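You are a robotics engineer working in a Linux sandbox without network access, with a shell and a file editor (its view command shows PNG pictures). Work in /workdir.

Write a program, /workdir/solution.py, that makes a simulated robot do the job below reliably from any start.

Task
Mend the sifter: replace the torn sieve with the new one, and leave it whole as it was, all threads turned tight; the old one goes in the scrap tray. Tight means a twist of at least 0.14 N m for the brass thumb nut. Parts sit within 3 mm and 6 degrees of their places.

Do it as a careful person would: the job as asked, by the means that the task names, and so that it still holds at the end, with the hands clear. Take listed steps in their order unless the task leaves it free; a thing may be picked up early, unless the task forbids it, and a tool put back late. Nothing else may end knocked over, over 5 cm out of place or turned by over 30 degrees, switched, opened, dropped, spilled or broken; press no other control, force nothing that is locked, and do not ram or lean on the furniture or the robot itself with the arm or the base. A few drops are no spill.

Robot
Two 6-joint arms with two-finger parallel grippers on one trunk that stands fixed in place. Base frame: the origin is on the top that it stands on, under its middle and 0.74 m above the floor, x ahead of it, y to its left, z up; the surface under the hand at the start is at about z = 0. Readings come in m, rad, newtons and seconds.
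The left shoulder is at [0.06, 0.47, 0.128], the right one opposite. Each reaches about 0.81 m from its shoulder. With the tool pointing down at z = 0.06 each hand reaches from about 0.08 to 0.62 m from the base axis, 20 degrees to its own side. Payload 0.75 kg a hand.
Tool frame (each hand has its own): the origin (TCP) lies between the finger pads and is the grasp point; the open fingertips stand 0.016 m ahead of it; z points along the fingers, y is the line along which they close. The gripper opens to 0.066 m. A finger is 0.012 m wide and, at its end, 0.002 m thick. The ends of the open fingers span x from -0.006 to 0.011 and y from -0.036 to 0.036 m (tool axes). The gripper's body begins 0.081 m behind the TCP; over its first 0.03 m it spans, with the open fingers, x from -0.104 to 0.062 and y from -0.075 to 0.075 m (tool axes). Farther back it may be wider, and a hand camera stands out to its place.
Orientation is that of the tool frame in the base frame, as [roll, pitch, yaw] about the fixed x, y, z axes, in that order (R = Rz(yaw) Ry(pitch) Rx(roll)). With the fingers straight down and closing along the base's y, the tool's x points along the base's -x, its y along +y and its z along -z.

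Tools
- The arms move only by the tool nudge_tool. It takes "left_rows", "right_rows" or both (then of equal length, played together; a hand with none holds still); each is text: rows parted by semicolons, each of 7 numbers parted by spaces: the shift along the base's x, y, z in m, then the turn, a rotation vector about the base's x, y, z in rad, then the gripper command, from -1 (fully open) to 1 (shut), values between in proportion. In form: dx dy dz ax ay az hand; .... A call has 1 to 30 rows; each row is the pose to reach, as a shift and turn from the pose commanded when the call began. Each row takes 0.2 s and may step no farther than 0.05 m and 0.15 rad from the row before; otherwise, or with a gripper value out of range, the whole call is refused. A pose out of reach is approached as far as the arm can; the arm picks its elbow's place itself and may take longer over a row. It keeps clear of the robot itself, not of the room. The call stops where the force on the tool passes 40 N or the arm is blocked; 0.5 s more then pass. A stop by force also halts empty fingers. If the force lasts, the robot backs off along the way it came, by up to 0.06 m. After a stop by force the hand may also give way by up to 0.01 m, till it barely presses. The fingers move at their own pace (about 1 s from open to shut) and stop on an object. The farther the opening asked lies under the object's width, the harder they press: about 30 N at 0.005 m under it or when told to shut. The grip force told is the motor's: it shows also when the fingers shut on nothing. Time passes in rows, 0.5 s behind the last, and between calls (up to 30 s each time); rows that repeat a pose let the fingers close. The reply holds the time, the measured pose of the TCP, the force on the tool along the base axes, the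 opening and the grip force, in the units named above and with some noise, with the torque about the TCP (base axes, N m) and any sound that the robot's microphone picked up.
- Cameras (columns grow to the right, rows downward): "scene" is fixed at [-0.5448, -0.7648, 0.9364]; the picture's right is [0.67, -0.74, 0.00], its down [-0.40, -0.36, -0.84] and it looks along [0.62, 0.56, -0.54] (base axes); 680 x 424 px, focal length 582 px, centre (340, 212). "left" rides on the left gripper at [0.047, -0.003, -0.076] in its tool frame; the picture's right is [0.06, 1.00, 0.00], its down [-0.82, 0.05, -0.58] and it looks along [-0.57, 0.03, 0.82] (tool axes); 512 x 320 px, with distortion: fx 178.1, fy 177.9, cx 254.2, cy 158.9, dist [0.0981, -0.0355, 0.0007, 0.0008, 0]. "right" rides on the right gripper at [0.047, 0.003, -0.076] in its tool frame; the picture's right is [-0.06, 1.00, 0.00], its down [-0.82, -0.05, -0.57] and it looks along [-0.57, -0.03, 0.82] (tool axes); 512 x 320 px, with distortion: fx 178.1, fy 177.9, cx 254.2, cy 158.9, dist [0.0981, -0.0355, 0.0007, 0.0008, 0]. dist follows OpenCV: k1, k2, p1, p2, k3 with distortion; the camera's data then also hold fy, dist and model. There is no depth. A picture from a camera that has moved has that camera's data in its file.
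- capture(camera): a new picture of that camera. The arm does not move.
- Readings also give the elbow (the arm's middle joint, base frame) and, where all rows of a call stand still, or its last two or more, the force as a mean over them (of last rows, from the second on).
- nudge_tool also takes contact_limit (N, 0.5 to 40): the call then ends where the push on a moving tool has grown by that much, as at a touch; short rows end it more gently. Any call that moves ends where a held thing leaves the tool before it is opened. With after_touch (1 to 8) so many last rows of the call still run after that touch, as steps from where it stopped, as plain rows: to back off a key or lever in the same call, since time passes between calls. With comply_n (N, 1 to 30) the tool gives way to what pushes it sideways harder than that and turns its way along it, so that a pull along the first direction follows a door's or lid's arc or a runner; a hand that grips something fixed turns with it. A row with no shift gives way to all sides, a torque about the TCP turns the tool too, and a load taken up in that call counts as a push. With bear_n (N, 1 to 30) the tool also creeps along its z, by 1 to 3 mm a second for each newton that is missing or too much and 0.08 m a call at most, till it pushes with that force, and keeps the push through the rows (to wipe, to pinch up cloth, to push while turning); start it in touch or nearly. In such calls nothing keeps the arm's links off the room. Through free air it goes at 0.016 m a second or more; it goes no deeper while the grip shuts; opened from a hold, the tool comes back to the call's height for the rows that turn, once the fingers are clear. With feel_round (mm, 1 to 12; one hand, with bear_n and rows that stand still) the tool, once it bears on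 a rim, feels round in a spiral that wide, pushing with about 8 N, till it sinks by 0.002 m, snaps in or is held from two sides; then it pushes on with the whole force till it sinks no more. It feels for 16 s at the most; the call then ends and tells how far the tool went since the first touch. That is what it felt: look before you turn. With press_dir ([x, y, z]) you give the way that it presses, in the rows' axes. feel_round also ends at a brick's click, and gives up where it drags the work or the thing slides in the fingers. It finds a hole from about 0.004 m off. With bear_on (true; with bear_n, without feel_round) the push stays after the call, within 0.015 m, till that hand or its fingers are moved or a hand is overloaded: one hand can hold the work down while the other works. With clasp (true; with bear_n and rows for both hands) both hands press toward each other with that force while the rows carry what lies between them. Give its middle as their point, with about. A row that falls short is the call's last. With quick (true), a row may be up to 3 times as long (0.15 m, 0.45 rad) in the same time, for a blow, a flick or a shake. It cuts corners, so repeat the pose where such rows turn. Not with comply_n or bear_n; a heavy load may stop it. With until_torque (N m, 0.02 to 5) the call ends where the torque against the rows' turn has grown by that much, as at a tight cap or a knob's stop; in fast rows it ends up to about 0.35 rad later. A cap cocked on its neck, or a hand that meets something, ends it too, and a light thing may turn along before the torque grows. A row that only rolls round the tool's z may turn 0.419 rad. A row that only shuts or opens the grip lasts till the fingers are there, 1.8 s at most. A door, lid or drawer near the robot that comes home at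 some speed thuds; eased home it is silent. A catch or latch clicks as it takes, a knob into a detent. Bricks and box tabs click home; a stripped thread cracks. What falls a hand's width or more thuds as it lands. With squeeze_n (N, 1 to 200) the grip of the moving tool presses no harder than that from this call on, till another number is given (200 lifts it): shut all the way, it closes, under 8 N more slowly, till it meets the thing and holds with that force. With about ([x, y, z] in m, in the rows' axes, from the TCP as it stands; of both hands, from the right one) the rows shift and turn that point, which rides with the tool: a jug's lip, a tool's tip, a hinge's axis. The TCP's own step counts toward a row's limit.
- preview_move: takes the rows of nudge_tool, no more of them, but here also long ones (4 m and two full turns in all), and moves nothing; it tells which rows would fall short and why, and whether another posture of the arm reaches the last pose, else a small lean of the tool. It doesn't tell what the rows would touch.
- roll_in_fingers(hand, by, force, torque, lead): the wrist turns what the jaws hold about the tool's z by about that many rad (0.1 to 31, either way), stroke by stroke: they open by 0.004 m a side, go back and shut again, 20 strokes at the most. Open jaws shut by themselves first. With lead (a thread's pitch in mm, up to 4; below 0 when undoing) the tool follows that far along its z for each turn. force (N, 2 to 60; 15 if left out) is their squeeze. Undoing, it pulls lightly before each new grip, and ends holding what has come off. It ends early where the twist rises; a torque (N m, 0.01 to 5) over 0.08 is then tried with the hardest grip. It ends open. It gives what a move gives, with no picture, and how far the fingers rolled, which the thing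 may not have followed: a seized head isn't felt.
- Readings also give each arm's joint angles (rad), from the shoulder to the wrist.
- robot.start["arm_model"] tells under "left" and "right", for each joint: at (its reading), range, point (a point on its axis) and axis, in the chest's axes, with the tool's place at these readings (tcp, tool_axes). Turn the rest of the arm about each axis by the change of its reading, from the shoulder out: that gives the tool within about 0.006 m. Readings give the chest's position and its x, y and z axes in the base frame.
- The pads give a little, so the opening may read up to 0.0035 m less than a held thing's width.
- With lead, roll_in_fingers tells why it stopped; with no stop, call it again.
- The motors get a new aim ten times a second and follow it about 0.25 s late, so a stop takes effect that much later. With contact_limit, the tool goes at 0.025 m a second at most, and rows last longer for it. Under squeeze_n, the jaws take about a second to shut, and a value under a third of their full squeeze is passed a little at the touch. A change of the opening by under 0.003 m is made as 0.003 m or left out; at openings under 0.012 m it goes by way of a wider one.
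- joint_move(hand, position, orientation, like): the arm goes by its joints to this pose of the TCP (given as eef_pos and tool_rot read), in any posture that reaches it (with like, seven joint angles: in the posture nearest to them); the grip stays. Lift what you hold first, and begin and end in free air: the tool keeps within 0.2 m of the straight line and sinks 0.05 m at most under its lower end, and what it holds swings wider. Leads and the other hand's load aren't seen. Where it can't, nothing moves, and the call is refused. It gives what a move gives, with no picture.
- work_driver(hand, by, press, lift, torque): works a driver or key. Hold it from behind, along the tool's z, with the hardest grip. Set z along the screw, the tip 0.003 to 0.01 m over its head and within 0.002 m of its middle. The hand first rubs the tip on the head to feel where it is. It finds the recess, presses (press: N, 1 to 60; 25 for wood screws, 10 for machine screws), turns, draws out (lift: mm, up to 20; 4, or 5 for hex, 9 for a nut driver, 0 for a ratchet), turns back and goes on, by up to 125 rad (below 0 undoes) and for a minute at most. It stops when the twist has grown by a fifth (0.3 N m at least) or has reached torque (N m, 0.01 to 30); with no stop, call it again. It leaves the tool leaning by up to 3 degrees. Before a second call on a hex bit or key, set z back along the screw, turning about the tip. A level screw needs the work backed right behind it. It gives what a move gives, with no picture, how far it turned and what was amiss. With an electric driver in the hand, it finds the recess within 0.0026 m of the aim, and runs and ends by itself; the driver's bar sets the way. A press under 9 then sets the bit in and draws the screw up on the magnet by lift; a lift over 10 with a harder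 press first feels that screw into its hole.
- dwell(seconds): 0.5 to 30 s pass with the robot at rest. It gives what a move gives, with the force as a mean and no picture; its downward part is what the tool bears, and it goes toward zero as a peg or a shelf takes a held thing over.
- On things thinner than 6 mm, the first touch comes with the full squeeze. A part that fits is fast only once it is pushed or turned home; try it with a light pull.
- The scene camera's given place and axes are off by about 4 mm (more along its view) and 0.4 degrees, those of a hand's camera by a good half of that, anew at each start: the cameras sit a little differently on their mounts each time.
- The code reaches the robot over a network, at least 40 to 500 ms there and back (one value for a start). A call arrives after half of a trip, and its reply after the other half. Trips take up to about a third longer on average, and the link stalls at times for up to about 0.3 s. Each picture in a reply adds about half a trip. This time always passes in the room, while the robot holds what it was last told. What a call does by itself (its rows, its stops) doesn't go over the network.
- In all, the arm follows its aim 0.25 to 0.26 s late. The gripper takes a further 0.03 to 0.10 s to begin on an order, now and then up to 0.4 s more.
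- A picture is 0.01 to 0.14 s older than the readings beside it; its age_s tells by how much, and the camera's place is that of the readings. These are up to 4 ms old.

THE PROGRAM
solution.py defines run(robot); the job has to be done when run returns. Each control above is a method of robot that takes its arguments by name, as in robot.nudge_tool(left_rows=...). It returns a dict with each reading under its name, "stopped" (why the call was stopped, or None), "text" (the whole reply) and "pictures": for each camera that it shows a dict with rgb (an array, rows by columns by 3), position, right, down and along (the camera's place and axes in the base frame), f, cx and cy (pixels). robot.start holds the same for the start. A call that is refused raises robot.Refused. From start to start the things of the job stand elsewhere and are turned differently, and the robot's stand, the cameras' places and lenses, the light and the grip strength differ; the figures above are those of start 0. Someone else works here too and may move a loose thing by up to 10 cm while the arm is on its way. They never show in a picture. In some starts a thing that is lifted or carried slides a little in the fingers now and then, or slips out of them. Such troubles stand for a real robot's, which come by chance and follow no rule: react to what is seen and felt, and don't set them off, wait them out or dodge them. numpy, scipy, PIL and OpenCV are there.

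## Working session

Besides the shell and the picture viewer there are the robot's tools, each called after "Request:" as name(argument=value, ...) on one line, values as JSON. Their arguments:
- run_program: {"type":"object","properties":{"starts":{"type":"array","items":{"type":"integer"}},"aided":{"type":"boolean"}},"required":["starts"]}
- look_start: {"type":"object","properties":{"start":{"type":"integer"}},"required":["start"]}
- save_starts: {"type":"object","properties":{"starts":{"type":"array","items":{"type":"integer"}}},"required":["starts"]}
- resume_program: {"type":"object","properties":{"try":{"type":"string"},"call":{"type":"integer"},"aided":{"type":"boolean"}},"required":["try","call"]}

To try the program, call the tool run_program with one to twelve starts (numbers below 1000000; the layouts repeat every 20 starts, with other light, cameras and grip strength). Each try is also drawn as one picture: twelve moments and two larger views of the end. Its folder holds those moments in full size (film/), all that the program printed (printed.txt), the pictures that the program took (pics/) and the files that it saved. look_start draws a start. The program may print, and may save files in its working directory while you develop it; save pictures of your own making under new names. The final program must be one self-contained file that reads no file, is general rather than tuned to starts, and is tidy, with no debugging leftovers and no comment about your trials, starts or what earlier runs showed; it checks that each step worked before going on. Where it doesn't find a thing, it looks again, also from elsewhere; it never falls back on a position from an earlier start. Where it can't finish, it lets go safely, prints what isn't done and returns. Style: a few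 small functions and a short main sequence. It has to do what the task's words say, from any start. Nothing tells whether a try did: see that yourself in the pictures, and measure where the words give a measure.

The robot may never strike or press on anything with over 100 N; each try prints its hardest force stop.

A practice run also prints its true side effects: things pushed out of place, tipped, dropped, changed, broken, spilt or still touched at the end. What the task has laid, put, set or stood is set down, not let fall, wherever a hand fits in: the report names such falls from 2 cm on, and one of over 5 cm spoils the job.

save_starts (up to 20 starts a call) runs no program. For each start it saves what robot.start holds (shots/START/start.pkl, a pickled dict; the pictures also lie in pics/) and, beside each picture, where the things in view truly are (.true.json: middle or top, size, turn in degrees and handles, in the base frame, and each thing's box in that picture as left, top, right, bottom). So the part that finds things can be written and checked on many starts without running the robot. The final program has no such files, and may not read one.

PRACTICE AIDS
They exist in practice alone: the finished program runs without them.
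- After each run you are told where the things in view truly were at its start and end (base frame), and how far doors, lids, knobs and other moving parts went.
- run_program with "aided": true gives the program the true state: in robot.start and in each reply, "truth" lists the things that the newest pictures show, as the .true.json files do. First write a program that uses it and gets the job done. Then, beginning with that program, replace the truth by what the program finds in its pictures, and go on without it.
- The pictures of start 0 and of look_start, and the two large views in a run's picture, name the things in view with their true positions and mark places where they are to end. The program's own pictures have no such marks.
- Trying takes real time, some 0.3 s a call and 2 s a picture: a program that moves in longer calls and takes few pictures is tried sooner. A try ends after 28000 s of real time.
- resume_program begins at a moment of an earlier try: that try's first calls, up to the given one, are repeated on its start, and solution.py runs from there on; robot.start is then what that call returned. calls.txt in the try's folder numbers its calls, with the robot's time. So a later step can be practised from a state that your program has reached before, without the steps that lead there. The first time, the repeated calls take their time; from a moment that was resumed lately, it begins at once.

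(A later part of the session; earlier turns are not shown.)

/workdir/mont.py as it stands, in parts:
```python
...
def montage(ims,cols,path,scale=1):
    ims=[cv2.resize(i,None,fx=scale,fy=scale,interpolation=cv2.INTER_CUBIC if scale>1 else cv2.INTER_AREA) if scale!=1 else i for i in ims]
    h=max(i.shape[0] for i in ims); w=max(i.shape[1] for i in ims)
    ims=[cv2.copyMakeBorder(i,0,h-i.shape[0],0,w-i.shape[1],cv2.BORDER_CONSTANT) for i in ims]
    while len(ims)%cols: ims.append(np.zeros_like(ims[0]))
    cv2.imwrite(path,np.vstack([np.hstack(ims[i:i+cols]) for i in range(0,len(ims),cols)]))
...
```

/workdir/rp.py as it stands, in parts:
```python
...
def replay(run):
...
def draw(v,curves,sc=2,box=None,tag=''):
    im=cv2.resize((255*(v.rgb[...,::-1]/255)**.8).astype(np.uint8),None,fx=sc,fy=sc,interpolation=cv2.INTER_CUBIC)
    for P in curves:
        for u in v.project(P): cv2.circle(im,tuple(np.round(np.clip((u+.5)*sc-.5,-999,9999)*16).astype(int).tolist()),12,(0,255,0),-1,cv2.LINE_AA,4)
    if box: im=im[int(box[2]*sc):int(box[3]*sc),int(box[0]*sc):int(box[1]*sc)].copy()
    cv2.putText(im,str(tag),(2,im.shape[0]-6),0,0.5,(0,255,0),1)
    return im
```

```bash
cd /workdir && sed -n 330,800p main.py && cat devtail.py build.py lg.sh
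```

```text
        change = np.linalg.lstsq(jac, gap, rcond=None)[0]
        moving = np.abs(change) > [0.002, 0.003, 0.004, 0.004, 0.004, 0.006]
        take = moving * (0.8 * PLAY * np.sign(change) - self.slack)
        self.slack += take
        n = int(np.clip(np.ceil(max(np.linalg.norm(gap[:3]) / pace, np.linalg.norm(gap[3:]) / 0.11)), 1, 29))
        return self.send([gap * min(k / n, 1) + jac @ take for k in range(1, n + 2)], **options)

    def settle(self, pos, rot, within, point=np.zeros(3)):
        """Closes in on a pose, at last with the wrist alone until the tool's `point` is over its goal."""
        for _ in range(4):
            gap = self.gap(pos, rot)
            if np.linalg.norm(gap[:2]) < 0.0015 and abs(gap[2]) < 0.0015 and np.linalg.norm(gap[3:]) < 0.012:
                break
            self.move(pos, rot)
        for _ in range(5):
            off = (pos + rot.apply(point) - self.pos - self.rot.apply(point))[:2]
            if np.linalg.norm(off) < within:
                break
            wrist = self.forward(self.joints)[2][:, 3:5]
            change = np.linalg.solve((wrist[:3] + np.cross(wrist[3:].T, self.rot.apply(point)).T)[:2], off)
            take = (np.abs(change) > 0.001) * (0.002 * np.sign(change) - self.slack[3:5])
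            self.slack[3:5] += take
            self.send([wrist @ np.clip(0.8 * change + take, -0.03, 0.03)] * 2)
        log("    settled", (pos + rot.apply(point) - self.pos - self.rot.apply(point)) * 1e3, np.degrees(self.gap(pos, rot)[3:]))  #dbg

    def travel(self, pos, rot, height=0.2):
        """Goes to a pose, crossing over no lower than `height`."""
        if apart(pos, self.pos) > 0.04 or (rot * self.rot.inv()).magnitude() > 0.8:
            if self.pos[2] < height - 0.01:
                self.move(self.pos * FLAT + height * UP, self.rot if self.load else self.attitude(self.pos * FLAT + height * UP))
            if pos[2] < height - 0.01:
                self.move(pos * FLAT + height * UP, rot)
        self.move(pos, rot)

    def go_home(self):
        self.travel(np.array([0.2, 0.3 * self.sign, 0.3]), DOWN, 0.22)

    def wound(self):
        """How far the wrist is rolled from its middle, about the fingers' direction."""
        return self.joints[5] * np.sign(self.forward(self.joints)[2][3:, 5] @ self.aim)

    def roll(self, angle, pace=0.41, **options):
        n = int(np.ceil(abs(angle) / pace)) or 1
        return self.send([np.r_[0, 0, 0, self.aim * angle * k / n] for k in range(1, n + 1)], **options)

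    def open(self, width):
        self.load, self.hand = None, 1 - 2 * width / 0.066
        self.send([np.zeros(6)] * 2)

    def shut(self, force):
        """Shuts the fingers on a nut or hub."""
        self.hand = 1.0
        self.send([np.zeros(6)] * 2, squeeze_n=force)
        if not 0.02 < self.width < 0.032:
            raise Slipped

    def snap(self):
        picture = self.robot.capture(camera=self.side)["pictures"][self.side]
        axes = self.tilt * Rot.from_matrix(np.array([picture["right"], picture["down"], picture["along"]]).T)
        return View(picture, self.pos + self.rot.apply(self.camera), axes.as_matrix())

    def look(self):
        """A view with the fingers masked."""
        view = self.snap()
        for side in (1, -1):
            back, a, b, heel = view.project(self.pos + self.rot.apply(finger(self.width, side)))
            back, heel, far = a + 2.6 * (back - a), b + 6 * (heel - b), [900 * side, 0]
            view.hide(np.array([back + far, back, a, b, heel, heel + far]))
        return view

    def calibrate(self):
        """Finds where the camera sits on the hand from the outline of the fingertips; tells whether it did."""
        view, outline = self.snap(), []
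        for side in (1, -1):
            corners = finger(self.width, side)[::side]
            outline += [line(a, b, n, STEP)[2:-1] for a, b, n in zip(corners, corners[1:], (24, 12, 24))]
        shifts = [self.rot.apply([x, y, 0]) for x in np.linspace(-0.008, 0.008, 5) for y in np.linspace(-0.008, 0.008, 5)]
        share, pos, _ = max((view.fit(np.vstack(outline), self.pos + shift, self.rot, FIXED) for shift in shifts),
                            key=lambda f: f[0])
        if share > 0.6:
            self.camera = self.camera - self.rot.inv().apply(pos - self.pos)
        log("camera", self.side, self.camera * 1e3, "%.2f" % share)  #dbg
        return share > 0.6

    def carrying(self, pos, rot):
        """The tool pose that puts the held part at this pose."""
        tool = rot * self.hold[1].inv()
        return pos - tool.apply(self.hold[0]), tool

    def look_at_load(self):
        """Measures how the part lies in the fingers; gives the view with the part masked."""
        view, part = self.look(), self.load
        pos, rot = self.pos + self.rot.apply(self.hold[0]), self.rot * self.hold[1]
        share, *pose = view.fit(part.outline, pos, rot, LOOSE, (4, 3, 2))
        if share < 0.6:
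            pivot = self.pos + self.rot.apply([0.003, 0, 0.01])
            turns = [Rot.from_rotvec(self.rot.apply([0, angle, 0])) for angle in (0, -0.15, 0.15, -0.35, 0.35)]
            guesses = [(pivot + t.apply(pos - pivot) + dz * UP, t * rot) for t in turns for dz in (0, -0.004, -0.008, 0.004)]
            share, *pose = max((share, *pose), view.best_fit(part, guesses, LOOSE), key=lambda f: f[0])
        if share > 0.4:
            pos, rot = pose
            self.hold = self.rot.inv().apply(pos - self.pos), self.rot.inv() * rot
        log("  held", part.name, "q %.2f" % share, self.hold[0] * 1e3, rot.as_rotvec(degrees=True), "w %.4f" % self.width)  #dbg
        part.pos = pos
        view.hide(cv2.convexHull(view.project(pos + rot.apply(part.outline[part.outline[:, 6] != BAR, :3])).astype(np.float32)))
        return view


# ---------------------------------------------------------------- finding things

def rotations(part, step):
    return [LEVEL] if part.round else [turn(a) for a in np.radians(np.arange(-180, 180, step))]


def glimpse(arm, view, part, around, half):
    """Looks for a thing standing on the table within `half` of a place; tells whether it is there."""
    heights = (0, -0.012, 0.012) if part.foot == RIM_HEIGHT else (0,)
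    score, pos, rot = max((view.search(part.paint, around * FLAT + (arm.floor + part.foot + dz) * UP, half,
                                       rotations(part, 6)) for dz in heights), key=lambda f: f[0])
    log("  glimpse", part.name, "s %.2f" % score, pos * 1e3, "%.0f" % np.degrees(yaw_of(rot)))  #dbg
    if score > 0.4:
        part.pos, part.rot = pos, rot
    return score > 0.4


def measure(view, part, stiff):
    """Refines the pose of a thing from near; tells whether its outline is there."""
    guesses = [(pos, part.rot) for pos in view.along_ray(part.pos, (0, -0.006, 0.006))]
    share, pos, rot = view.best_fit(part, guesses, stiff)
    log("  measure", part.name, "q %.2f" % share, pos * 1e3, rot.as_rotvec(degrees=True))  #dbg
    if share > 0.55:
        part.pos, part.rot = pos, rot
    return share > 0.55


def level(arm, stand):
    """Takes the sifter's measured axis as the true vertical."""
    fix = swing(stand.rot.apply(UP), UP)
    arm.tilt = fix * arm.tilt
    stand.pos, stand.rot = arm.pos + fix.apply(stand.pos - arm.pos), LEVEL
    arm.floor = stand.pos[2] - RIM_HEIGHT
    log("  level", arm.side, stand.pos * 1e3, arm.tilt.as_rotvec(degrees=True))  #dbg


def close_in(arm, part, clearances):
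    """Lowers the open hand over a thing, measuring it at each height; tells whether it stayed in sight."""
    is_stand = part.foot == RIM_HEIGHT
    for clearance in clearances:
        over = part.pos * FLAT + (arm.floor + (0.145 if is_stand else part.foot) + TIP + clearance) * UP
        arm.travel(over, arm.attitude(over, yaw=yaw_of(part.rot)))
        view = arm.look()
        if not (glimpse(arm, view, part, part.pos, 0.04) and measure(view, part, FREE if is_stand else FIRM)):
            return False
        if is_stand:
            level(arm, part)
    return True


def vantages(arm, part):
    """Camera poses to look from, each with the square to search: near the last known place first, then all over."""
    if part.pos is not None:
        last = part.pos * FLAT
        for out, height in ((0.4 * part.radius, 0.23), (0.11, 0.26), (-0.07, 0.26)):
            pos = last + [0, out * arm.sign, height]
            yield pos, arm.attitude(pos), last, 0.14
    for x, y in ((0.24, 0.13), (0.1, 0.22), (0.3, 0.3), (0.18, 0.06)):
        yield np.array([x, y * arm.sign, 0.29]), DOWN, np.array([0.22, 0.12 * arm.sign, 0]), 0.26


def find(arm, part):
    """Finds a thing that stands on the table, and ends with the hand over it."""
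    precise = part.outline is not None
    if precise and part.pos is not None and apart(part.pos, arm.pos) < 0.03 and close_in(arm, part, (0.02,)):
        return
    for pos, rot, around, half in vantages(arm, part):
        arm.travel(pos, rot)
        if glimpse(arm, arm.look(), part, around, half) and (not precise or close_in(arm, part, (0.06, 0.02))):
            return
    raise Stuck(f"the {part.name} was not found")


def seen_on_post(view, part, stand):
    """Whether a part sits on the post; if so, notes its pose."""
    seat = stand.pos + part.seat * UP
    rot = view.search(part.paint, seat, 0, rotations(part, 3))[2]
    share, pos, rot = view.best_fit(part, [(seat + dz * UP, rot) for dz in (0, 0.003, 0.006, 0.012, 0.02)], FIRM)
    log("  on post?", part.name, "q %.2f" % share, (pos - seat) * 1e3, "%.1f" % np.degrees(yaw_of(rot)))  #dbg
    part.on_post = share > 0.45 and apart(pos, seat) < 0.003
    if part.on_post:
        part.pos, part.rot = stand.pos * FLAT + pos[2] * UP, rot
    return part.on_post


def locate(arm, part, stand):
    """Finds a part on the post, if it may be there, or else on the table."""
    if part.on_post or apart(part.pos, stand.pos) < stand.radius:
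        find(arm, stand)
        if seen_on_post(arm.look(), part, stand):
            return
    find(arm, part)


# ---------------------------------------------------------------- handling

def pick(arm, part, stand):
    """Takes a located part by its hub and lifts it high enough to pass over the sifter."""
    raised = arm.floor + CARRY + part.foot
    ends = [place * FLAT + (raised - part.grip + TIP) * UP for place in (part.pos, stand.pos)]
    rot = arm.attitude(*ends, yaw=yaw_of(part.rot))
    pos = part.pos - part.grip / 2 * UP - rot.apply([0.003, 0, TIP - part.grip / 2])
    log("pick", part.name, arm.side, pos * 1e3)  #dbg
    arm.move(pos + (part.grip + 0.008) * UP, rot)
    arm.move(pos + 0.001 * UP, rot, pace=0.008)
    arm.settle(pos, rot, 0.001)
    arm.shut(20)
    arm.load, arm.hold = part, (arm.rot.inv().apply(part.pos - arm.pos), arm.rot.inv() * part.rot)
    arm.look_at_load()
    if part.on_post:
        free = stand.pos[2] + POST + part.hub + 0.004
        for limit in (14, 22, None):
            if limit is None:
                raise Slipped
            if not arm.move(pos + (free - part.pos[2]) * UP, rot, pace=0.005, contact_limit=limit):
                break
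    arm.move(pos + (raised - part.pos[2]) * UP, rot, pace=0.015)
    part.on_post = False
    arm.look_at_load()


def lower(arm, pos, rot):
    """Lowers the held part gently to a pose; gives by how much it stays above it."""
    pos, rot = arm.carrying(pos, rot)
    for limit in (8, 13):
        stopped = arm.move(pos - 0.003 * UP, rot, pace=0.005, contact_limit=limit)
        log("  lowered", limit, (arm.pos - pos) * 1e3, arm.reply[arm.side + "_wrist_force"])  #dbg
        if not stopped or arm.pos[2] - pos[2] < 0.003:
            break
    return arm.pos[2] - pos[2]


def set_down(arm, part, choose_spot):
    """Stands the held part on the table or in the tray, at the place that `choose_spot` gives."""
    rest = (arm.floor + part.foot) * UP
    arm.travel(*arm.carrying(choose_spot(None) + rest + 0.05 * UP, LEVEL), arm.pos[2])
    spot = choose_spot(arm.look_at_load())
    arm.move(*arm.carrying(spot + rest + 0.015 * UP, LEVEL), pace=0.012)
    lower(arm, spot + rest, LEVEL)
    part.pos, part.rot = spot + rest, LEVEL
    arm.open(0.05)
    arm.move(arm.pos + (part.grip + 0.01) * UP, pace=0.012)


def free_spot(arm, part, others):
    """The place on this arm's side of the table, near the trunk, that leaves the most room round a part."""
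    spots = np.array([[x, y * arm.sign, 0] for x in np.arange(0.07, 0.15, 0.01) for y in np.arange(0.14, 0.33, 0.01)])
    room = [apart(spots, 0) - 0.12, apart(spots, arm.shoulder) - 0.14]
    room += [apart(spots, thing.pos) - thing.radius - max(part.radius, 0.04) for thing in others if thing.pos is not None]
    return spots[np.argmax(np.min(room, 0))]


def sight_post(arm, part, stand):
    """Measures the sifter and the held part together; a sieve hides the rim, so it is held to both sides."""
    if part.radius < 0.065:
        if not measure(arm.look_at_load(), stand, FIXED):
            raise Slipped
        return
    places = []
    for aside in (0.07, -0.07):
        arm.move(*arm.carrying(stand.pos * FLAT + [aside, 0, arm.floor + CARRY + part.foot], LEVEL))
        if measure(arm.look_at_load(), stand, FIXED):
            places.append(stand.pos)
    stand.pos = np.mean(places, 0)


def mount(arm, part, stand, rot, seat):
    """Lowers the held part over the post until it stands `seat` above the rim."""
    arm.move(*arm.carrying(stand.pos * FLAT + (arm.floor + CARRY + part.foot) * UP, rot))
    sight_post(arm, part, stand)
    for _ in range(3):
        for _ in range(1 if part.radius > 0.065 else 2):
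            pos, tool = arm.carrying(stand.pos + (POST + part.hub + 0.005) * UP, rot)
            arm.move(pos + 0.002 * UP, tool, pace=0.012)
            arm.settle(pos, tool, 0.0004, arm.hold[0] - arm.hold[1].apply(part.hub * UP))
            if part.radius < 0.065:
                sight_post(arm, part, stand)
        short = lower(arm, stand.pos + seat * UP, rot)
        arm.look_at_load()
        if short > 0.003:
            arm.send([np.zeros(6)] * 2, bear_n=8, feel_round=3, press_dir=[0, 0, -1])
            log("  felt", arm.reply["text"][:300])  #dbg
            short = lower(arm, stand.pos + seat * UP, rot)
        if short < 0.003:
            break
    part.on_post = True
    arm.open(0.044)
    arm.move(arm.pos + (part.grip + 0.01) * UP, pace=0.012)


def shift(arm, part, stand, put, in_place):
    """Picks a part and puts it until it is seen in its place; a lost part is sought and taken up again."""
    for attempt in range(5):
        locate(arm, part, stand)
        if in_place():
            return
        try:
            if attempt < 4:
                pick(arm, part, stand)
                put()
        except Slipped:
            log("SLIPPED", part.name, arm.pos * 1e3)  #dbg
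            part.pos = arm.pos.copy()
            arm.open(0.05)
            arm.move(arm.pos + 0.03 * UP)
    raise Stuck(f"the {part.name} could not be brought to its place")


def grip_nut(arm, nut, stand, wound, force):
    """Winds the wrist to `wound` and takes the nut on the post's axis; gives the nut's height above its seat."""
    arm.roll(wound - arm.wound())
    view = arm.look()
    if not (measure(view, stand, FIXED) and seen_on_post(view, nut, stand)):
        raise Stuck("the thumb nut is not on the post")
    arm.settle(nut.pos + (TIP - nut.grip) * UP, swing(arm.rot.apply(UP), -UP) * arm.rot, 0.001)
    arm.shut(force)
    return nut.pos[2] - stand.pos[2] - nut.seat


def reach_nut(arm, nut):
    arm.open(0.042)
    arm.settle(nut.pos + (TIP + 0.008) * UP, arm.attitude(), 0.002)
    arm.move(nut.pos + (TIP - nut.grip + 0.001) * UP, arm.attitude(), pace=0.008)


def leave_nut(arm):
    arm.open(0.042)
    arm.roll(-arm.wound())
    arm.move(arm.pos + 0.025 * UP, arm.attitude(), pace=0.012)


def unscrew(arm, nut, stand):
    locate(arm, nut, stand)
    reach_nut(arm, nut)
    near_end = 0
    for stroke in range(18):
        rise = grip_nut(arm, nut, stand, SWING, 30 if stroke == 0 else 18)
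        arm.roll(-2 * SWING)
        log("  undo", stroke, "rise %.1f" % (rise * 1e3), arm.reply[arm.side + "_wrist_torque"], arm.reply[arm.side + "_wrist_force"])  #dbg
        near_end += rise > THREAD - 0.0013
        if near_end == 3:
            return leave_nut(arm)
        arm.open(0.042)
    raise Stuck("the thumb nut does not come loose")


def screw_on(arm, nut, stand):
    reach_nut(arm, nut)
    for stroke in range(12):
        rise = grip_nut(arm, nut, stand, -SWING, 12)
        stopped = arm.roll(2 * SWING, until_torque=0.1)
        log("  screw", stroke, "rise %.1f" % (rise * 1e3), "wound %.2f" % arm.wound(), arm.reply[arm.side + "_wrist_torque"], arm.reply[arm.side + "_wrist_force"])  #dbg
        arm.open(0.042)
        if stopped and rise < 0.002:
            break
    leave_nut(arm)


# ---------------------------------------------------------------- the job

def get_ready(left, right):
    for arm in (left, right):
        arm.go_home()
    for arm in (left, right):
        for step in ([-0.06, 0, -0.06], [0, -0.08 * arm.sign, 0], None):
            if arm.calibrate():
                break
            if step is None:
                raise Stuck(f"the {arm.side} camera does not show the fingers")
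            arm.move(arm.pos + step, DOWN)
        arm.open(0.05)


def mend(left, right, steps):
    stand, tray, nut, sweeper, torn, new = things = make_parts()
    get_ready(left, right)
    find(left, stand)
    find(left, new)
    near = left if stand.pos[1] > 0.005 else right
    if near is right:
        left.go_home()
        find(right, stand)
        find(right, tray)

    def park(part):
        def spot(view):
            return free_spot(near, part, [t for t in things if t is not part and not t.on_post])
        shift(near, part, stand, lambda: set_down(near, part, spot), lambda: not part.on_post)

    def refit(arm, part, seat):
        shift(arm, part, stand, lambda: mount(arm, part, stand, LEVEL, seat),
              lambda: part.on_post and abs(part.pos[2] - stand.pos[2] - seat) < 0.003)

    unscrew(near, nut, stand)
    park(nut)
    park(sweeper)
    if near is left:
        left.go_home()
        find(right, stand)
    find(right, tray)
    shift(right, torn, stand, lambda: set_down(right, torn, lambda view: tray.pos * FLAT + 0.004 * UP),
          lambda: not torn.on_post and apart(torn.pos, tray.pos) < 0.03)
    right.go_home()
    find(left, stand)
    refit(left, new, new.seat)
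    if near is right:
        left.go_home()
        find(right, stand)
    refit(near, sweeper, sweeper.seat)
    refit(near, nut, nut.seat + THREAD)
    screw_on(near, nut, stand)
    near.go_home()


def run(robot):
    left, right = Arm(robot, "left"), Arm(robot, "right")
    try:
        mend(left, right, [])
    except Stuck as reason:
        print("Not done:", reason)


# ---- dev only
import pickle, traceback
np.set_printoptions(suppress=True, precision=1, linewidth=200, sign=' ')
_run = run
REC = None
OUT = None
def log(*a):
    print('%3d %5.0f' % (len(REC.calls), REC.clock), *a, file=OUT, flush=True)
class Done(BaseException): pass
class Recorder:
    def __init__(s, robot, resume=None):
        s.robot = robot; s.calls = []; s.old = []; s.clock = 0; s.npic = 0
        s.Refused = robot.Refused if robot else type('Refused', (Exception,), {})
        if resume:
            s.start, old = pickle.load(open(f'/workdir/runs/{resume[0]}/rec.pkl', 'rb')); s.old = old[:resume[1]]
        else: s.start = robot.start
    def __getattr__(s, name):
        def call(**k):
            i = len(s.calls)
            if i < len(s.old):
                assert s.old[i][0] == name, (i, name, s.old[i][0]); r = s.old[i][2]
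            elif s.robot is None: raise Done()
            else: r = getattr(s.robot, name)(**k)
            s.calls.append((name, k, r)); s.clock = r.get('clock', s.clock)
            for l in r['text'].split('\n'):
                if any(w in l for w in ('thud', 'crack', 'click', 'sound', 'heard')): log('    SOUND', l[:200])
            if r.get('truth') and name == 'capture':
                log('      T', *['%s %s %s %s' % (t['name'].split()[-1 if 'sieve' not in t['name'] else 0], np.round(np.array(t['centre']) * 1e3).astype(int).tolist(), t['yaw'], t['tilt']) for t in r['truth'] if t['name'] in ('brass thumb nut', 'yellow sweeper', 'new sieve', 'torn sieve')])
            return r
        return call
def run(robot, out='out.txt'):
    global REC, OUT
    REC = Recorder(robot, RESUME); OUT = open(out, 'w')
    try: _run(REC)
    except Exception: log(traceback.format_exc()); raise
    finally:
        if robot: pickle.dump((REC.start, REC.calls), open('rec.pkl', 'wb'))
import sys
src=open('/workdir/main.py').read()
if sys.argv[1]=='clean':
    out=''.join(l for l in src.splitlines(True) if not l.rstrip().endswith('#dbg'))
else:
    out=src+open('/workdir/devtail.py').read()+'RESUME = %r\n'%((sys.argv[2],int(sys.argv[3])) if len(sys.argv)>2 else None,)
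open('/workdir/solution.py','w').write(out)
#!/bin/bash
# lg.sh run from to [extra grep -v]
awk -v a=$2 -v b=$3 '$1+0>=a && $1+0<=b && $1 ~ /^[0-9]+$/' runs/$1/out.txt | grep -v -E "${4:-ZZZ}" | sed 's/stopped in row \([0-9]*\) ([a-z]* hand): /r\1 /; s/the force on the tool changed by as much as was asked/FORCE/; s/; the commanded pose now lies on the row.s line, as far along as the tool got/ (line)/; s/; the commanded pose is now the measured one/ (meas)/; s/  */ /g; s/\[ /[/g' | cut -c1-${W:-170}
```

```bash
cd /workdir && ls runs && ls runs/014_start3 && tail -n 3 runs/014_start3/out.txt && ./lg.sh 014_start3 290 420 "settled" | head -150
```

```text
002_start0
003_start0
004_start2
004_start3
005_start2
006_start2
007_start0
007_start3
007_start7
007_start8
008_start8
009_start8
010_start8
011_start8
012_start8
013_start8
014_start3
014_start8
calls.txt
film
film.png
out.txt
pics
printed.txt
rec.pkl
solution.py
401   549     settled [-0.2 -0.3 -3.7] [-0.3 -0.  -0. ]
403   555     stopped: stopped in row 10 (right hand): the torque grew by the amount asked; the commanded pose is now the measured one [315.5  -6.3 148.1] [1.3, 3.2, 4.8]
403   555   screw 7 rise -0.5 wound 0.36 [-0.06, 0.06, -0.02] [1.3, 3.2, 4.8]
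290 390 T new [316, -8, 85] -112.0 2 sweeper [316, -6, 105] -91.0 2 nut [40, -262, 7] 16.0 0 torn [318, -237, 24] -92.0 0
290 390 glimpse thumb nut s 0.48 [325.8 57.5 11. ] 0
290 390 measure thumb nut q 0.41 [326.4 45. 31.2] [-0. -0. -0.]
293 396 T new [315, -10, 84] -112.0 0 sweeper [315, -9, 104] -82.0 0 nut [40, -262, 7] 16.0 0 torn [318, -237, 24] -92.0 0
293 396 glimpse thumb nut s 1.21 [44.5 -250. 11. ] 0
296 402 T new [315, -10, 84] -112.0 0 sweeper [315, -9, 104] -82.0 0 nut [40, -262, 7] 16.0 0 torn [318, -237, 24] -92.0 0
296 402 glimpse thumb nut s 1.73 [46.5 -254. 11. ] 0
296 402 measure thumb nut q 0.83 [46.6 -254.3 12.2] [0. 0. -0.]
298 403 T new [315, -10, 84] -112.0 0 sweeper [315, -9, 104] -82.0 0 nut [40, -262, 7] 16.0 0 torn [318, -237, 24] -92.0 0
298 403 glimpse thumb nut s 1.64 [44.6 -256.3 11. ] 0
298 403 measure thumb nut q 0.78 [45.5 -256.4 12. ] [0.1 -0. 0. ]
298 403 pick thumb nut right [45.5 -254. 19.2]
302 407 T new [315, -10, 84] -112.0 0 sweeper [315, -9, 104] -82.0 0 nut [42, -262, 7] 19.0 0 torn [318, -237, 24] -92.0 0
302 407 held thumb nut q 0.86 [2.4 -0.1 9.6] [3.7 0.1 0. ] w 0.0254
304 411 T new [315, -10, 84] -112.0 0 sweeper [315, -9, 104] -82.0 0 nut [37, -266, 159] 21.0 1 torn [318, -237, 24] -92.0 0
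304 411 held thumb nut q 0.95 [2.3 -0.3 10.2] [5.1 0.6 0.4] w 0.0254
306 414 T new [315, -10, 84] -112.0 0 sweeper [315, -9, 104] -82.0 0 nut [313, -11, 148] 21.0 4 torn [318, -237, 24] -92.0 0
306 414 held thumb nut q 0.86 [2.5 -0.3 9.4] [0. 1. -0.4] w 0.0254
306 414 measure sifter q 0.94 [316.2 -5.6 101.5] [0. 0. -0.]
313 420 T new [315, -10, 84] -112.0 0 sweeper [315, -9, 104] -82.0 0 nut [315, -11, 152] 22.0 4 torn [318, -237, 24] -92.0 0
313 420 held thumb nut q 0.89 [2.6 -0.1 9.3] [-0.2 0.4 0.2] w 0.0254
313 420 measure sifter q 0.96 [315.8 -5.3 101.8] [0. 0. -0.]
320 426 T new [315, -10, 84] -112.0 0 sweeper [315, -9, 104] -82.0 0 nut [314, -11, 149] 22.0 4 torn [318, -237, 24] -92.0 0
320 426 held thumb nut q 0.89 [2.4 -0.2 9.7] [-0.1 0.4 -0.1] w 0.0254
320 426 measure sifter q 0.95 [316. -5.2 101.9] [0. 0. -0.]
321 428 lowered 8 [0.5 0.4 -1.9] [4.8, 7.3, 1.0]
322 428 T new [315, -10, 84] -112.0 0 sweeper [315, -9, 104] -82.0 0 nut [315, -10, 138] 22.0 0 torn [318, -237, 24] -92.0 0
322 428 held thumb nut q 0.91 [3.3 -0. 9. ] [1.9 0.2 0.1] w 0.0254
326 432 T new [315, -10, 84] -112.0 0 sweeper [315, -9, 104] -82.0 0 nut [315, -10, 138] 22.0 0 torn [318, -237, 24] -92.0 0
326 432 glimpse sifter s 1.06 [316. -5.2 101.6] 0
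326 432 measure sifter q 0.96 [316.1 -5.7 101.2] [0.2 0. -0. ]
326 432 level right [316.1 -6. 101.2] [1.6 4.2 -0. ]
327 432 T new [315, -10, 84] -112.0 0 sweeper [315, -9, 104] -82.0 0 nut [315, -10, 138] 22.0 0 torn [318, -237, 24] -92.0 0
327 432 on post? thumb nut q 0.81 [0.1 0.1 6. ] 0.0
333 439 T new [315, -10, 84] -112.0 0 sweeper [315, -9, 104] -82.0 0 nut [315, -10, 138] 22.0 0 torn [318, -237, 24] -92.0 0
333 439 measure sifter q 0.91 [315.9 -6.4 100.2] [0. 0. 0.]
333 439 on post? thumb nut q 0.72 [0.2 -0.1 5.6] -0.0
337 446 screw 0 rise 5.6 wound 2.61 [0.03, -0.04, 0.1] [4.1, 4.0, -5.2]
340 451 T new [315, -10, 84] -112.0 0 sweeper [315, -9, 104] -82.0 0 nut [315, -10, 137] 71.0 0 torn [318, -237, 24] -92.0 0
340 451 measure sifter q 0.94 [316.1 -6.1 101.8] [0. 0. -0.]
340 451 on post? thumb nut q 0.80 [-0.1 -0.3 4.2] -0.0
348 463 screw 1 rise 4.2 wound 2.61 [-0.05, 0.09, 0.07] [0.2, 0.9, 0.7]
351 468 T new [315, -10, 84] -112.0 0 sweeper [315, -9, 104] -82.0 0 nut [315, -10, 136] 135.0 0 torn [318, -237, 24] -92.0 0
351 468 measure sifter q 0.94 [316.2 -6. 101.7] [0. 0. 0.]
351 468 on post? thumb nut q 0.80 [0. -0.4 3.3] -0.0
358 481 screw 2 rise 3.3 wound 2.61 [0.09, -0.04, 0.05] [2.4, 5.4, -3.3]
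361 485 T new [315, -10, 84] -112.0 0 sweeper [315, -9, 104] -82.0 0 nut [315, -10, 135] -153.0 0 torn [318, -237, 24] -92.0 0
361 485 measure sifter q 0.94 [316.2 -5.9 101.7] [0. 0. 0.]
361 485 on post? thumb nut q 0.77 [0.1 -0.2 2.8] 0.0
368 498 screw 3 rise 2.8 wound 2.60 [0.0, -0.06, 0.08] [4.5, 8.8, 1.7]
371 502 T new [315, -10, 84] -112.0 0 sweeper [315, -9, 104] -82.0 0 nut [315, -10, 135] -62.0 0 torn [318, -237, 24] -92.0 0
371 502 measure sifter q 0.93 [316.1 -5.8 102. ] [0. 0. 0.]
371 502 on post? thumb nut q 0.79 [0.1 -0.2 2. ] -0.0
377 513 screw 4 rise 2.0 wound 2.58 [-0.09, -0.04, 0.09] [3.9, 5.8, 1.2]
380 517 T new [315, -10, 84] -112.0 0 sweeper [315, -9, 104] -82.0 0 nut [315, -10, 134] 5.0 0 torn [318, -237, 24] -92.0 0
380 517 measure sifter q 0.94 [316.3 -6.1 101.8] [0. 0. 0.]
380 517 on post? thumb nut q 0.77 [-0.1 -0.5 0.8] -0.0
385 526 screw 5 rise 0.8 wound 2.61 [-0.03, 0.0, 0.05] [5.1, 7.4, 0.6]
388 530 T new [315, -10, 84] -112.0 0 sweeper [315, -9, 104] -82.0 0 nut [315, -10, 133] 71.0 0 torn [318, -237, 24] -92.0 0
388 530 measure sifter q 0.93 [316.1 -6.1 101.6] [0. 0. 0.]
388 530 on post? thumb nut q 0.75 [-0.1 -0.3 0.2] -0.0
393 540 screw 6 rise 0.2 wound 2.60 [0.06, 0.01, 0.21] [8.3, 17.2, 1.7]
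396 544 T new [315, -10, 84] -112.0 0 sweeper [315, -9, 104] -82.0 0 nut [315, -10, 132] -170.0 0 torn [318, -237, 24] -92.0 0
396 544 measure sifter q 0.94 [316.6 -6.1 101.4] [0. 0. 0.]
396 544 on post? thumb nut q 0.76 [-0. -0.3 -0.5] -0.0
403 555 stopped: r10 the torque grew by the amount asked (meas) [315.5 -6.3 148.1] [1.3, 3.2, 4.8]
403 555 screw 7 rise -0.5 wound 0.36 [-0.06, 0.06, -0.02] [1.3, 3.2, 4.8]
```

```bash
cd /workdir && ./lg.sh 014_start3 100 292 "settled|  T " | head -130; grep -h " T " runs/014_start3/out.txt | head -3;  grep -h " T " runs/014_start8/out.txt | head -3; ls runs/014_start3/pics | head -100 | tr '\n' ' '
```

```text
102 158 measure sifter q 1.00 [315.6 -6. 101.5] [0. 0. -0.]
102 158 on post? thumb nut q 0.75 [0.4 0.2 6.2] 0.0
106 165 undo 8 rise 6.2 [0.01, 0.03, -0.01] [1.5, 2.9, -1.2]
111 171 glimpse sifter s 1.13 [315.6 -6. 101.5] 0
111 171 measure sifter q 0.95 [316.1 -6.3 101.3] [-0.1 -0.1 -0. ]
111 171 level right [316. -6.1 101.3] [1.7 4.3 -0. ]
112 171 on post? thumb nut q 0.78 [0. -0.3 6.6] 0.0
112 171 pick thumb nut right [316. -3.7 149.4]
116 176 held thumb nut q 0.69 [1.8 0. 7.7] [1.1 0.6 0. ] w 0.0252
119 178 held thumb nut q 0.88 [1.1 -0.1 8.9] [3. 0.5 -0.4] w 0.0252
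122 183 held thumb nut q 0.84 [0.5 -0.2 10.3] [-0.2 -0.4 -0.5] w 0.0252
124 186 stopped: r5 FORCE (line) [69.4 -199.9 18.5] [-0.6, -0.5, -0.6]
124 186 lowered 8 [-0.3 -0.5 -2.5] [-0.6, -0.5, -0.6]
128 190 glimpse thumb nut s 1.58 [70. -202. 10.7] 0
128 190 measure thumb nut q 0.77 [70.3 -202.2 11.5] [0.1 -0. 0. ]
131 195 glimpse sifter s 1.19 [316. -6.1 101.3] 0
133 197 glimpse sifter s 1.19 [316. -6.1 101.3] 0
133 197 measure sifter q 0.99 [315.4 -6. 100.8] [-0. -0.1 0. ]
133 197 level right [315.2 -6. 100.8] [1.7 4.3 -0. ]
135 199 glimpse sifter s 1.15 [315.2 -6. 100.8] 0
135 199 measure sifter q 0.95 [315.8 -6.2 101.4] [0.1 0.1 0. ]
135 199 level right [315.9 -6.3 101.4] [1.6 4.2 -0. ]
136 199 on post? sweeper q 0.82 [0. -0.7 1.8] 1.5
136 199 pick sweeper right [315.9 -5. 128.3]
141 205 held sweeper q 0.87 [1.9 0. 5.5] [-1. -0.4 2. ] w 0.0271
144 209 held sweeper q 1.00 [1.3 0. 6.6] [-0. -0.3 1.9] w 0.0271
147 214 held sweeper q 0.95 [1.6 -0.1 6. ] [-0.8 0.4 -0.3] w 0.0271
149 217 stopped: r5 FORCE (line) [121.4 -298.3 57.4] [-1.0, -0.7, 0.6]
149 217 lowered 8 [1.5 1.1 0.5] [-1.0, -0.7, 0.6]
153 221 glimpse sweeper s 1.28 [124. -298. 50.8] 0
153 221 measure sweeper q 0.88 [123.6 -298.1 51.9] [0.1 0.1 0.1]
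156 225 glimpse scrap tray s 1.09 [318.8 -238.8 26.8] 0
158 228 glimpse sifter s 1.18 [315.9 -6.3 101.4] 0
160 230 glimpse sifter s 1.18 [315.9 -6.3 101.4] 0
160 230 measure sifter q 1.00 [315.4 -6.1 100.7] [-0.1 0. -0. ]
160 230 level right [315.5 -5.8 100.7] [1.8 4.2 0. ]
162 231 glimpse sifter s 1.18 [315.5 -5.8 100.7] 0
162 231 measure sifter q 1.00 [316. -6.3 101.2] [0.1 0. 0. ]
162 231 level right [316.1 -6.5 101.2] [1.7 4.2 -0. ]
163 231 on post? torn sieve q 0.87 [0.2 0.2 -1.7] -0.0
163 231 pick torn sieve right [316.1 -3.8 95.5]
169 238 held torn sieve q 0.70 [3.4 0.1 -4.7] [-0.4 -0.3 0. ] w 0.0274
172 243 held torn sieve q 0.95 [3.7 -0.2 -5. ] [0.1 0.3 -0.9] w 0.0274
175 248 held torn sieve q 0.93 [3.8 -0.1 -5. ] [0.2 0.2 0.3] w 0.0274
177 251 stopped: r5 FORCE (line) [319. -232.1 36.4] [-0.4, 0.2, 0.0]
177 251 lowered 8 [0.4 2.6 0.7] [-0.4, 0.2, 0.0]
181 254 glimpse torn sieve s 1.65 [320.8 -234.8 36.6] 0
181 254 measure torn sieve q 0.61 [319.5 -236.9 39.7] [-0.9 0.4 0. ]
185 264 glimpse sifter s 0.94 [316.1 -10.5 103.3] 0
187 266 glimpse sifter s 1.02 [316.1 -8.5 103.3] 0
187 266 measure sifter q 1.00 [316.8 -9.6 103.1] [-0.1 0. 0. ]
187 266 level left [316.9 -9.4 103.1] [-1.3 0.6 0. ]
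189 268 glimpse sifter s 1.03 [316.9 -9.4 103.1] 0
189 268 measure sifter q 1.00 [316.7 -9.4 103.8] [0.1 0.1 0. ]
189 268 level left [316.8 -9.5 103.8] [-1.4 0.6 0. ]
192 271 glimpse new sieve s 1.00 [407. 208.8 39.2] 0
194 273 glimpse new sieve s 1.00 [409. 206.8 39.2] 0
194 273 measure new sieve q 0.93 [409. 205.1 38.8] [0.1 0.3 -0. ]
196 275 glimpse new sieve s 1.00 [407. 203.1 39.2] 0
196 275 measure new sieve q 0.92 [409.4 204.6 38.8] [0.1 0.3 -0. ]
196 275 pick new sieve left [409.4 202.6 35.7]
200 280 held new sieve q 1.00 [1.1 0.2 -2.2] [0.2 0.4 -0. ] w 0.0254
202 283 held new sieve q 0.94 [0.9 0.2 -2.2] [0.9 0.6 0.5] w 0.0254
205 287 held new sieve q 0.98 [1. 0.1 -2.2] [-0.1 -0.7 0.7] w 0.0254
205 287 measure sifter q 1.00 [316.1 -8.4 102.9] [0. -0. 0.]
207 289 held new sieve q 0.92 [1. 0.2 -2.2] [0.6 -0. -0.6] w 0.0254
207 289 measure sifter q 1.00 [317.5 -11.3 104.5] [-0. -0. -0.]
218 302 stopped: r7 FORCE (line) [315.8 -11.2 143.9] [2.1, -5.2, 0.7]
218 302 lowered 8 [-0.8 -0. 42.8] [2.1, -5.2, 0.7]
219 305 lowered 13 [-0.7 0.2 1.4] [2.8, -3.9, 1.3]
220 305 held new sieve q 0.78 [1. 0.2 -2.1] [-0.7 -0.3 -0. ] w 0.0254
224 310 glimpse sifter s 1.03 [316.8 -9.8 103.8] 0
224 310 measure sifter q 1.00 [316.9 -9.8 103.5] [-0. 0. 0.]
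224 310 level left [316.9 -9.8 103.5] [-1.3 0.6 0. ]
225 310 on post? new sieve q 0.85 [-0.5 -0.3 -0.8] 0.0
229 319 glimpse sifter s 0.82 [314.9 -7.8 101.2] 0
231 321 glimpse sifter s 0.98 [314.9 -5.8 101.2] 0
231 321 measure sifter q 1.00 [315.8 -5.8 101. ] [-0.3 -0.1 -0. ]
231 321 level right [315.6 -5.2 101.1] [2. 4.3 0. ]
233 322 glimpse sifter s 1.05 [315.6 -5.2 101.1] 0
233 322 measure sifter q 1.00 [316. -5.6 101.5] [0.2 -0. -0. ]
233 322 level right [315.9 -5.8 101.5] [1.8 4.3 0. ]
236 327 glimpse sweeper s 1.04 [123.6 -294.3 50.9] -6
238 330 glimpse sweeper s 1.27 [123.6 -296.3 50.9] 0
238 330 measure sweeper q 0.83 [124.1 -297. 51.9] [0.2 0. -0.3]
240 332 glimpse sweeper s 1.25 [124.1 -299. 50.9] 0
240 332 measure sweeper q 0.82 [123.5 -298.6 52.6] [0.1 0.1 0.1]
240 332 pick sweeper right [123.5 -297.2 58.4]
248 340 held sweeper q 0.95 [3. -0.1 8.7] [1.1 0.3 1.1] w 0.0271
250 343 held sweeper q 0.95 [2.8 0. 8.9] [0.3 1.5 1.4] w 0.0271
252 347 held sweeper q 0.99 [2.7 -0.2 9.3] [-0.5 0.1 0.1] w 0.0271
252 347 measure sifter q 0.97 [315.6 -5.4 101.3] [-0. -0. -0.]
256 351 held sweeper q 0.95 [2.9 -0.1 9. ] [0.3 0.1 0.1] w 0.0271
256 351 measure sifter q 0.96 [315.9 -6.2 100.8] [-0. 0. -0.]
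265 359 held sweeper q 1.00 [2.6 -0.2 9.1] [0.1 0. 0. ] w 0.0271
265 359 measure sifter q 0.98 [315.7 -6.1 101.1] [0. 0. 0.]
266 361 lowered 8 [0.7 0.6 0.9] [0.3, 1.1, 0.6]
267 361 held sweeper q 0.92 [2.3 -0.2 9.8] [0.7 -0.5 -0.3] w 0.0271
271 366 glimpse sifter s 1.05 [315.7 -6.1 101.5] 0
271 366 measure sifter q 0.95 [315.8 -5.8 101.6] [0. 0.1 0. ]
271 366 level right [315.9 -5.8 101.6] [1.8 4.2 0. ]
272 366 on post? sweeper q 0.86 [0.6 0.2 0.9] -1.3
275 370 glimpse thumb nut s 0.32 [72.3 -192.2 11. ] 0
277 372 glimpse thumb nut s 0.10 [74.3 -190.2 11. ] 0
279 374 glimpse thumb nut s 1.11 [72.3 -192.2 11. ] 0
282 378 glimpse thumb nut s 1.61 [70.3 -200.2 11. ] 0
282 378 measure thumb nut q 0.74 [71.2 -200.2 10.7] [0.1 0. -0. ]
284 379 glimpse thumb nut s 0.37 [47.2 -240.2 11. ] 0
287 385 glimpse thumb nut s 0.80 [359.8 29.5 11. ] 0
290 390 glimpse thumb nut s 0.48 [325.8 57.5 11. ] 0
290 390 measure thumb nut q 0.41 [326.4 45. 31.2] [-0. -0. -0.]
  3     4       T new [408, 204, 20] -111.0 0 sweeper [315, -8, 104] -90.0 0 nut [315, -10, 132] -90.0 0 torn [315, -10, 84] -90.0 0
  5     6       T new [408, 204, 20] -111.0 0 sweeper [315, -8, 104] -90.0 0 nut [315, -10, 132] -90.0 0 torn [315, -10, 84] -90.0 0
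  8    10       T new [408, 204, 20] -111.0 0 sweeper [315, -8, 104] -90.0 0 nut [315, -10, 132] -90.0 0 torn [315, -10, 84] -90.0 0
  3     5       T new [264, 260, 20] 126.0 0 sweeper [265, 42, 104] -90.0 0 nut [265, 40, 132] -90.0 0 torn [265, 40, 84] -90.0 0
  5     7       T new [264, 260, 20] 126.0 0 sweeper [265, 42, 104] -90.0 0 nut [265, 40, 132] -90.0 0 torn [265, 40, 84] -90.0 0
  8    12       T new [264, 260, 20] 126.0 0 sweeper [265, 42, 104] -90.0 0 nut [265, 40, 132] -90.0 0 torn [265, 40, 84] -90.0 0
000_left.json 000_left.png 000_right.json 000_right.png 000_scene.json 000_scene.png 003_left.json 003_left.png 006_right.json 006_right.png 009_left.json 009_left.png 012_left.json 012_left.png 014_left.json 014_left.png 018_left.json 018_left.png 022_left.json 022_left.png 024_left.json 024_left.png 029_right.json 029_right.png 032_right.json 032_right.png 034_right.json 034_right.png 038_right.json 038_right.png 040_right.json 040_right.png 043_right.json 043_right.png 045_right.json 045_right.png 046_right.json 046_right.png 052_right.json 052_right.png 061_right.json 061_right.png 072_right.json 072_right.png 078_right.json 078_right.png 091_right.json 091_right.png 097_right.json 097_right.png 107_right.json 107_right.png 115_right.json 115_right.png 125_right.json 125_right.png 135_right.json 135_right.png 136_right.json 136_right.png 141_right.json 141_right.png 144_right.json 144_right.png 147_right.json 147_right.png 154_right.json 154_right.png 157_right.json 157_right.png 160_right.json 160_right.png 162_right.json 162_right.png 163_right.json 163_right.png 168_right.json 168_right.png 172_right.json 172_right.png 175_right.json 175_right.png 182_right.json 182_right.png 185_right.json 185_right.png 187_right.json 187_right.png 189_right.json 189_right.png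 191_right.json 191_right.png 192_right.json 192_right.png 199_right.json 199_right.png 202_right.json 202_right.png 206_right.json 206_right.png 
```

```bash
cd /workdir && cat mont.py; cat > t9.py <<'E'
from rp import *
V,view=replay('014_start3')
ims=[draw(view(i),[],1,None,i) for i in (196,200,225,162,275,277,279,284,287)]
cv2.imwrite('tmp/m.png',mont.montage(ims,3) if True else None)
E
python3 t9.py
```

```text
import cv2,numpy as np,sys,glob
def montage(ims,cols,path,scale=1):
    ims=[cv2.resize(i,None,fx=scale,fy=scale,interpolation=cv2.INTER_CUBIC if scale>1 else cv2.INTER_AREA) if scale!=1 else i for i in ims]
    h=max(i.shape[0] for i in ims); w=max(i.shape[1] for i in ims)
    ims=[cv2.copyMakeBorder(i,0,h-i.shape[0],0,w-i.shape[1],cv2.BORDER_CONSTANT) for i in ims]
    while len(ims)%cols: ims.append(np.zeros_like(ims[0]))
    cv2.imwrite(path,np.vstack([np.hstack(ims[i:i+cols]) for i in range(0,len(ims),cols)]))
if __name__=='__main__':
    cols=int(sys.argv[1]); sc=float(sys.argv[2]); ims=[]
    for f in sys.argv[3:]:
        im=cv2.imread(f); cv2.putText(im,f.split('/')[-1][:-4],(2,im.shape[0]-6),0,0.5,(0,255,0),1); ims.append(im)
    montage(ims,cols,'tmp/a.png',sc)Traceback (most recent call last):
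  File "/workdir/t9.py", line 4, in <module>
    cv2.imwrite('tmp/m.png',mont.montage(ims,3) if True else None)
                            ~~~~~~~~~~~~^^^^^^^
TypeError: montage() missing 1 required positional argument: 'path'
```

```bash
cd /workdir && sed -i "s/^cv2.imwrite.*/mont.montage(ims,3,'tmp\/m.png')/" t9.py && python3 t9.py
```

```text
(no output)
```

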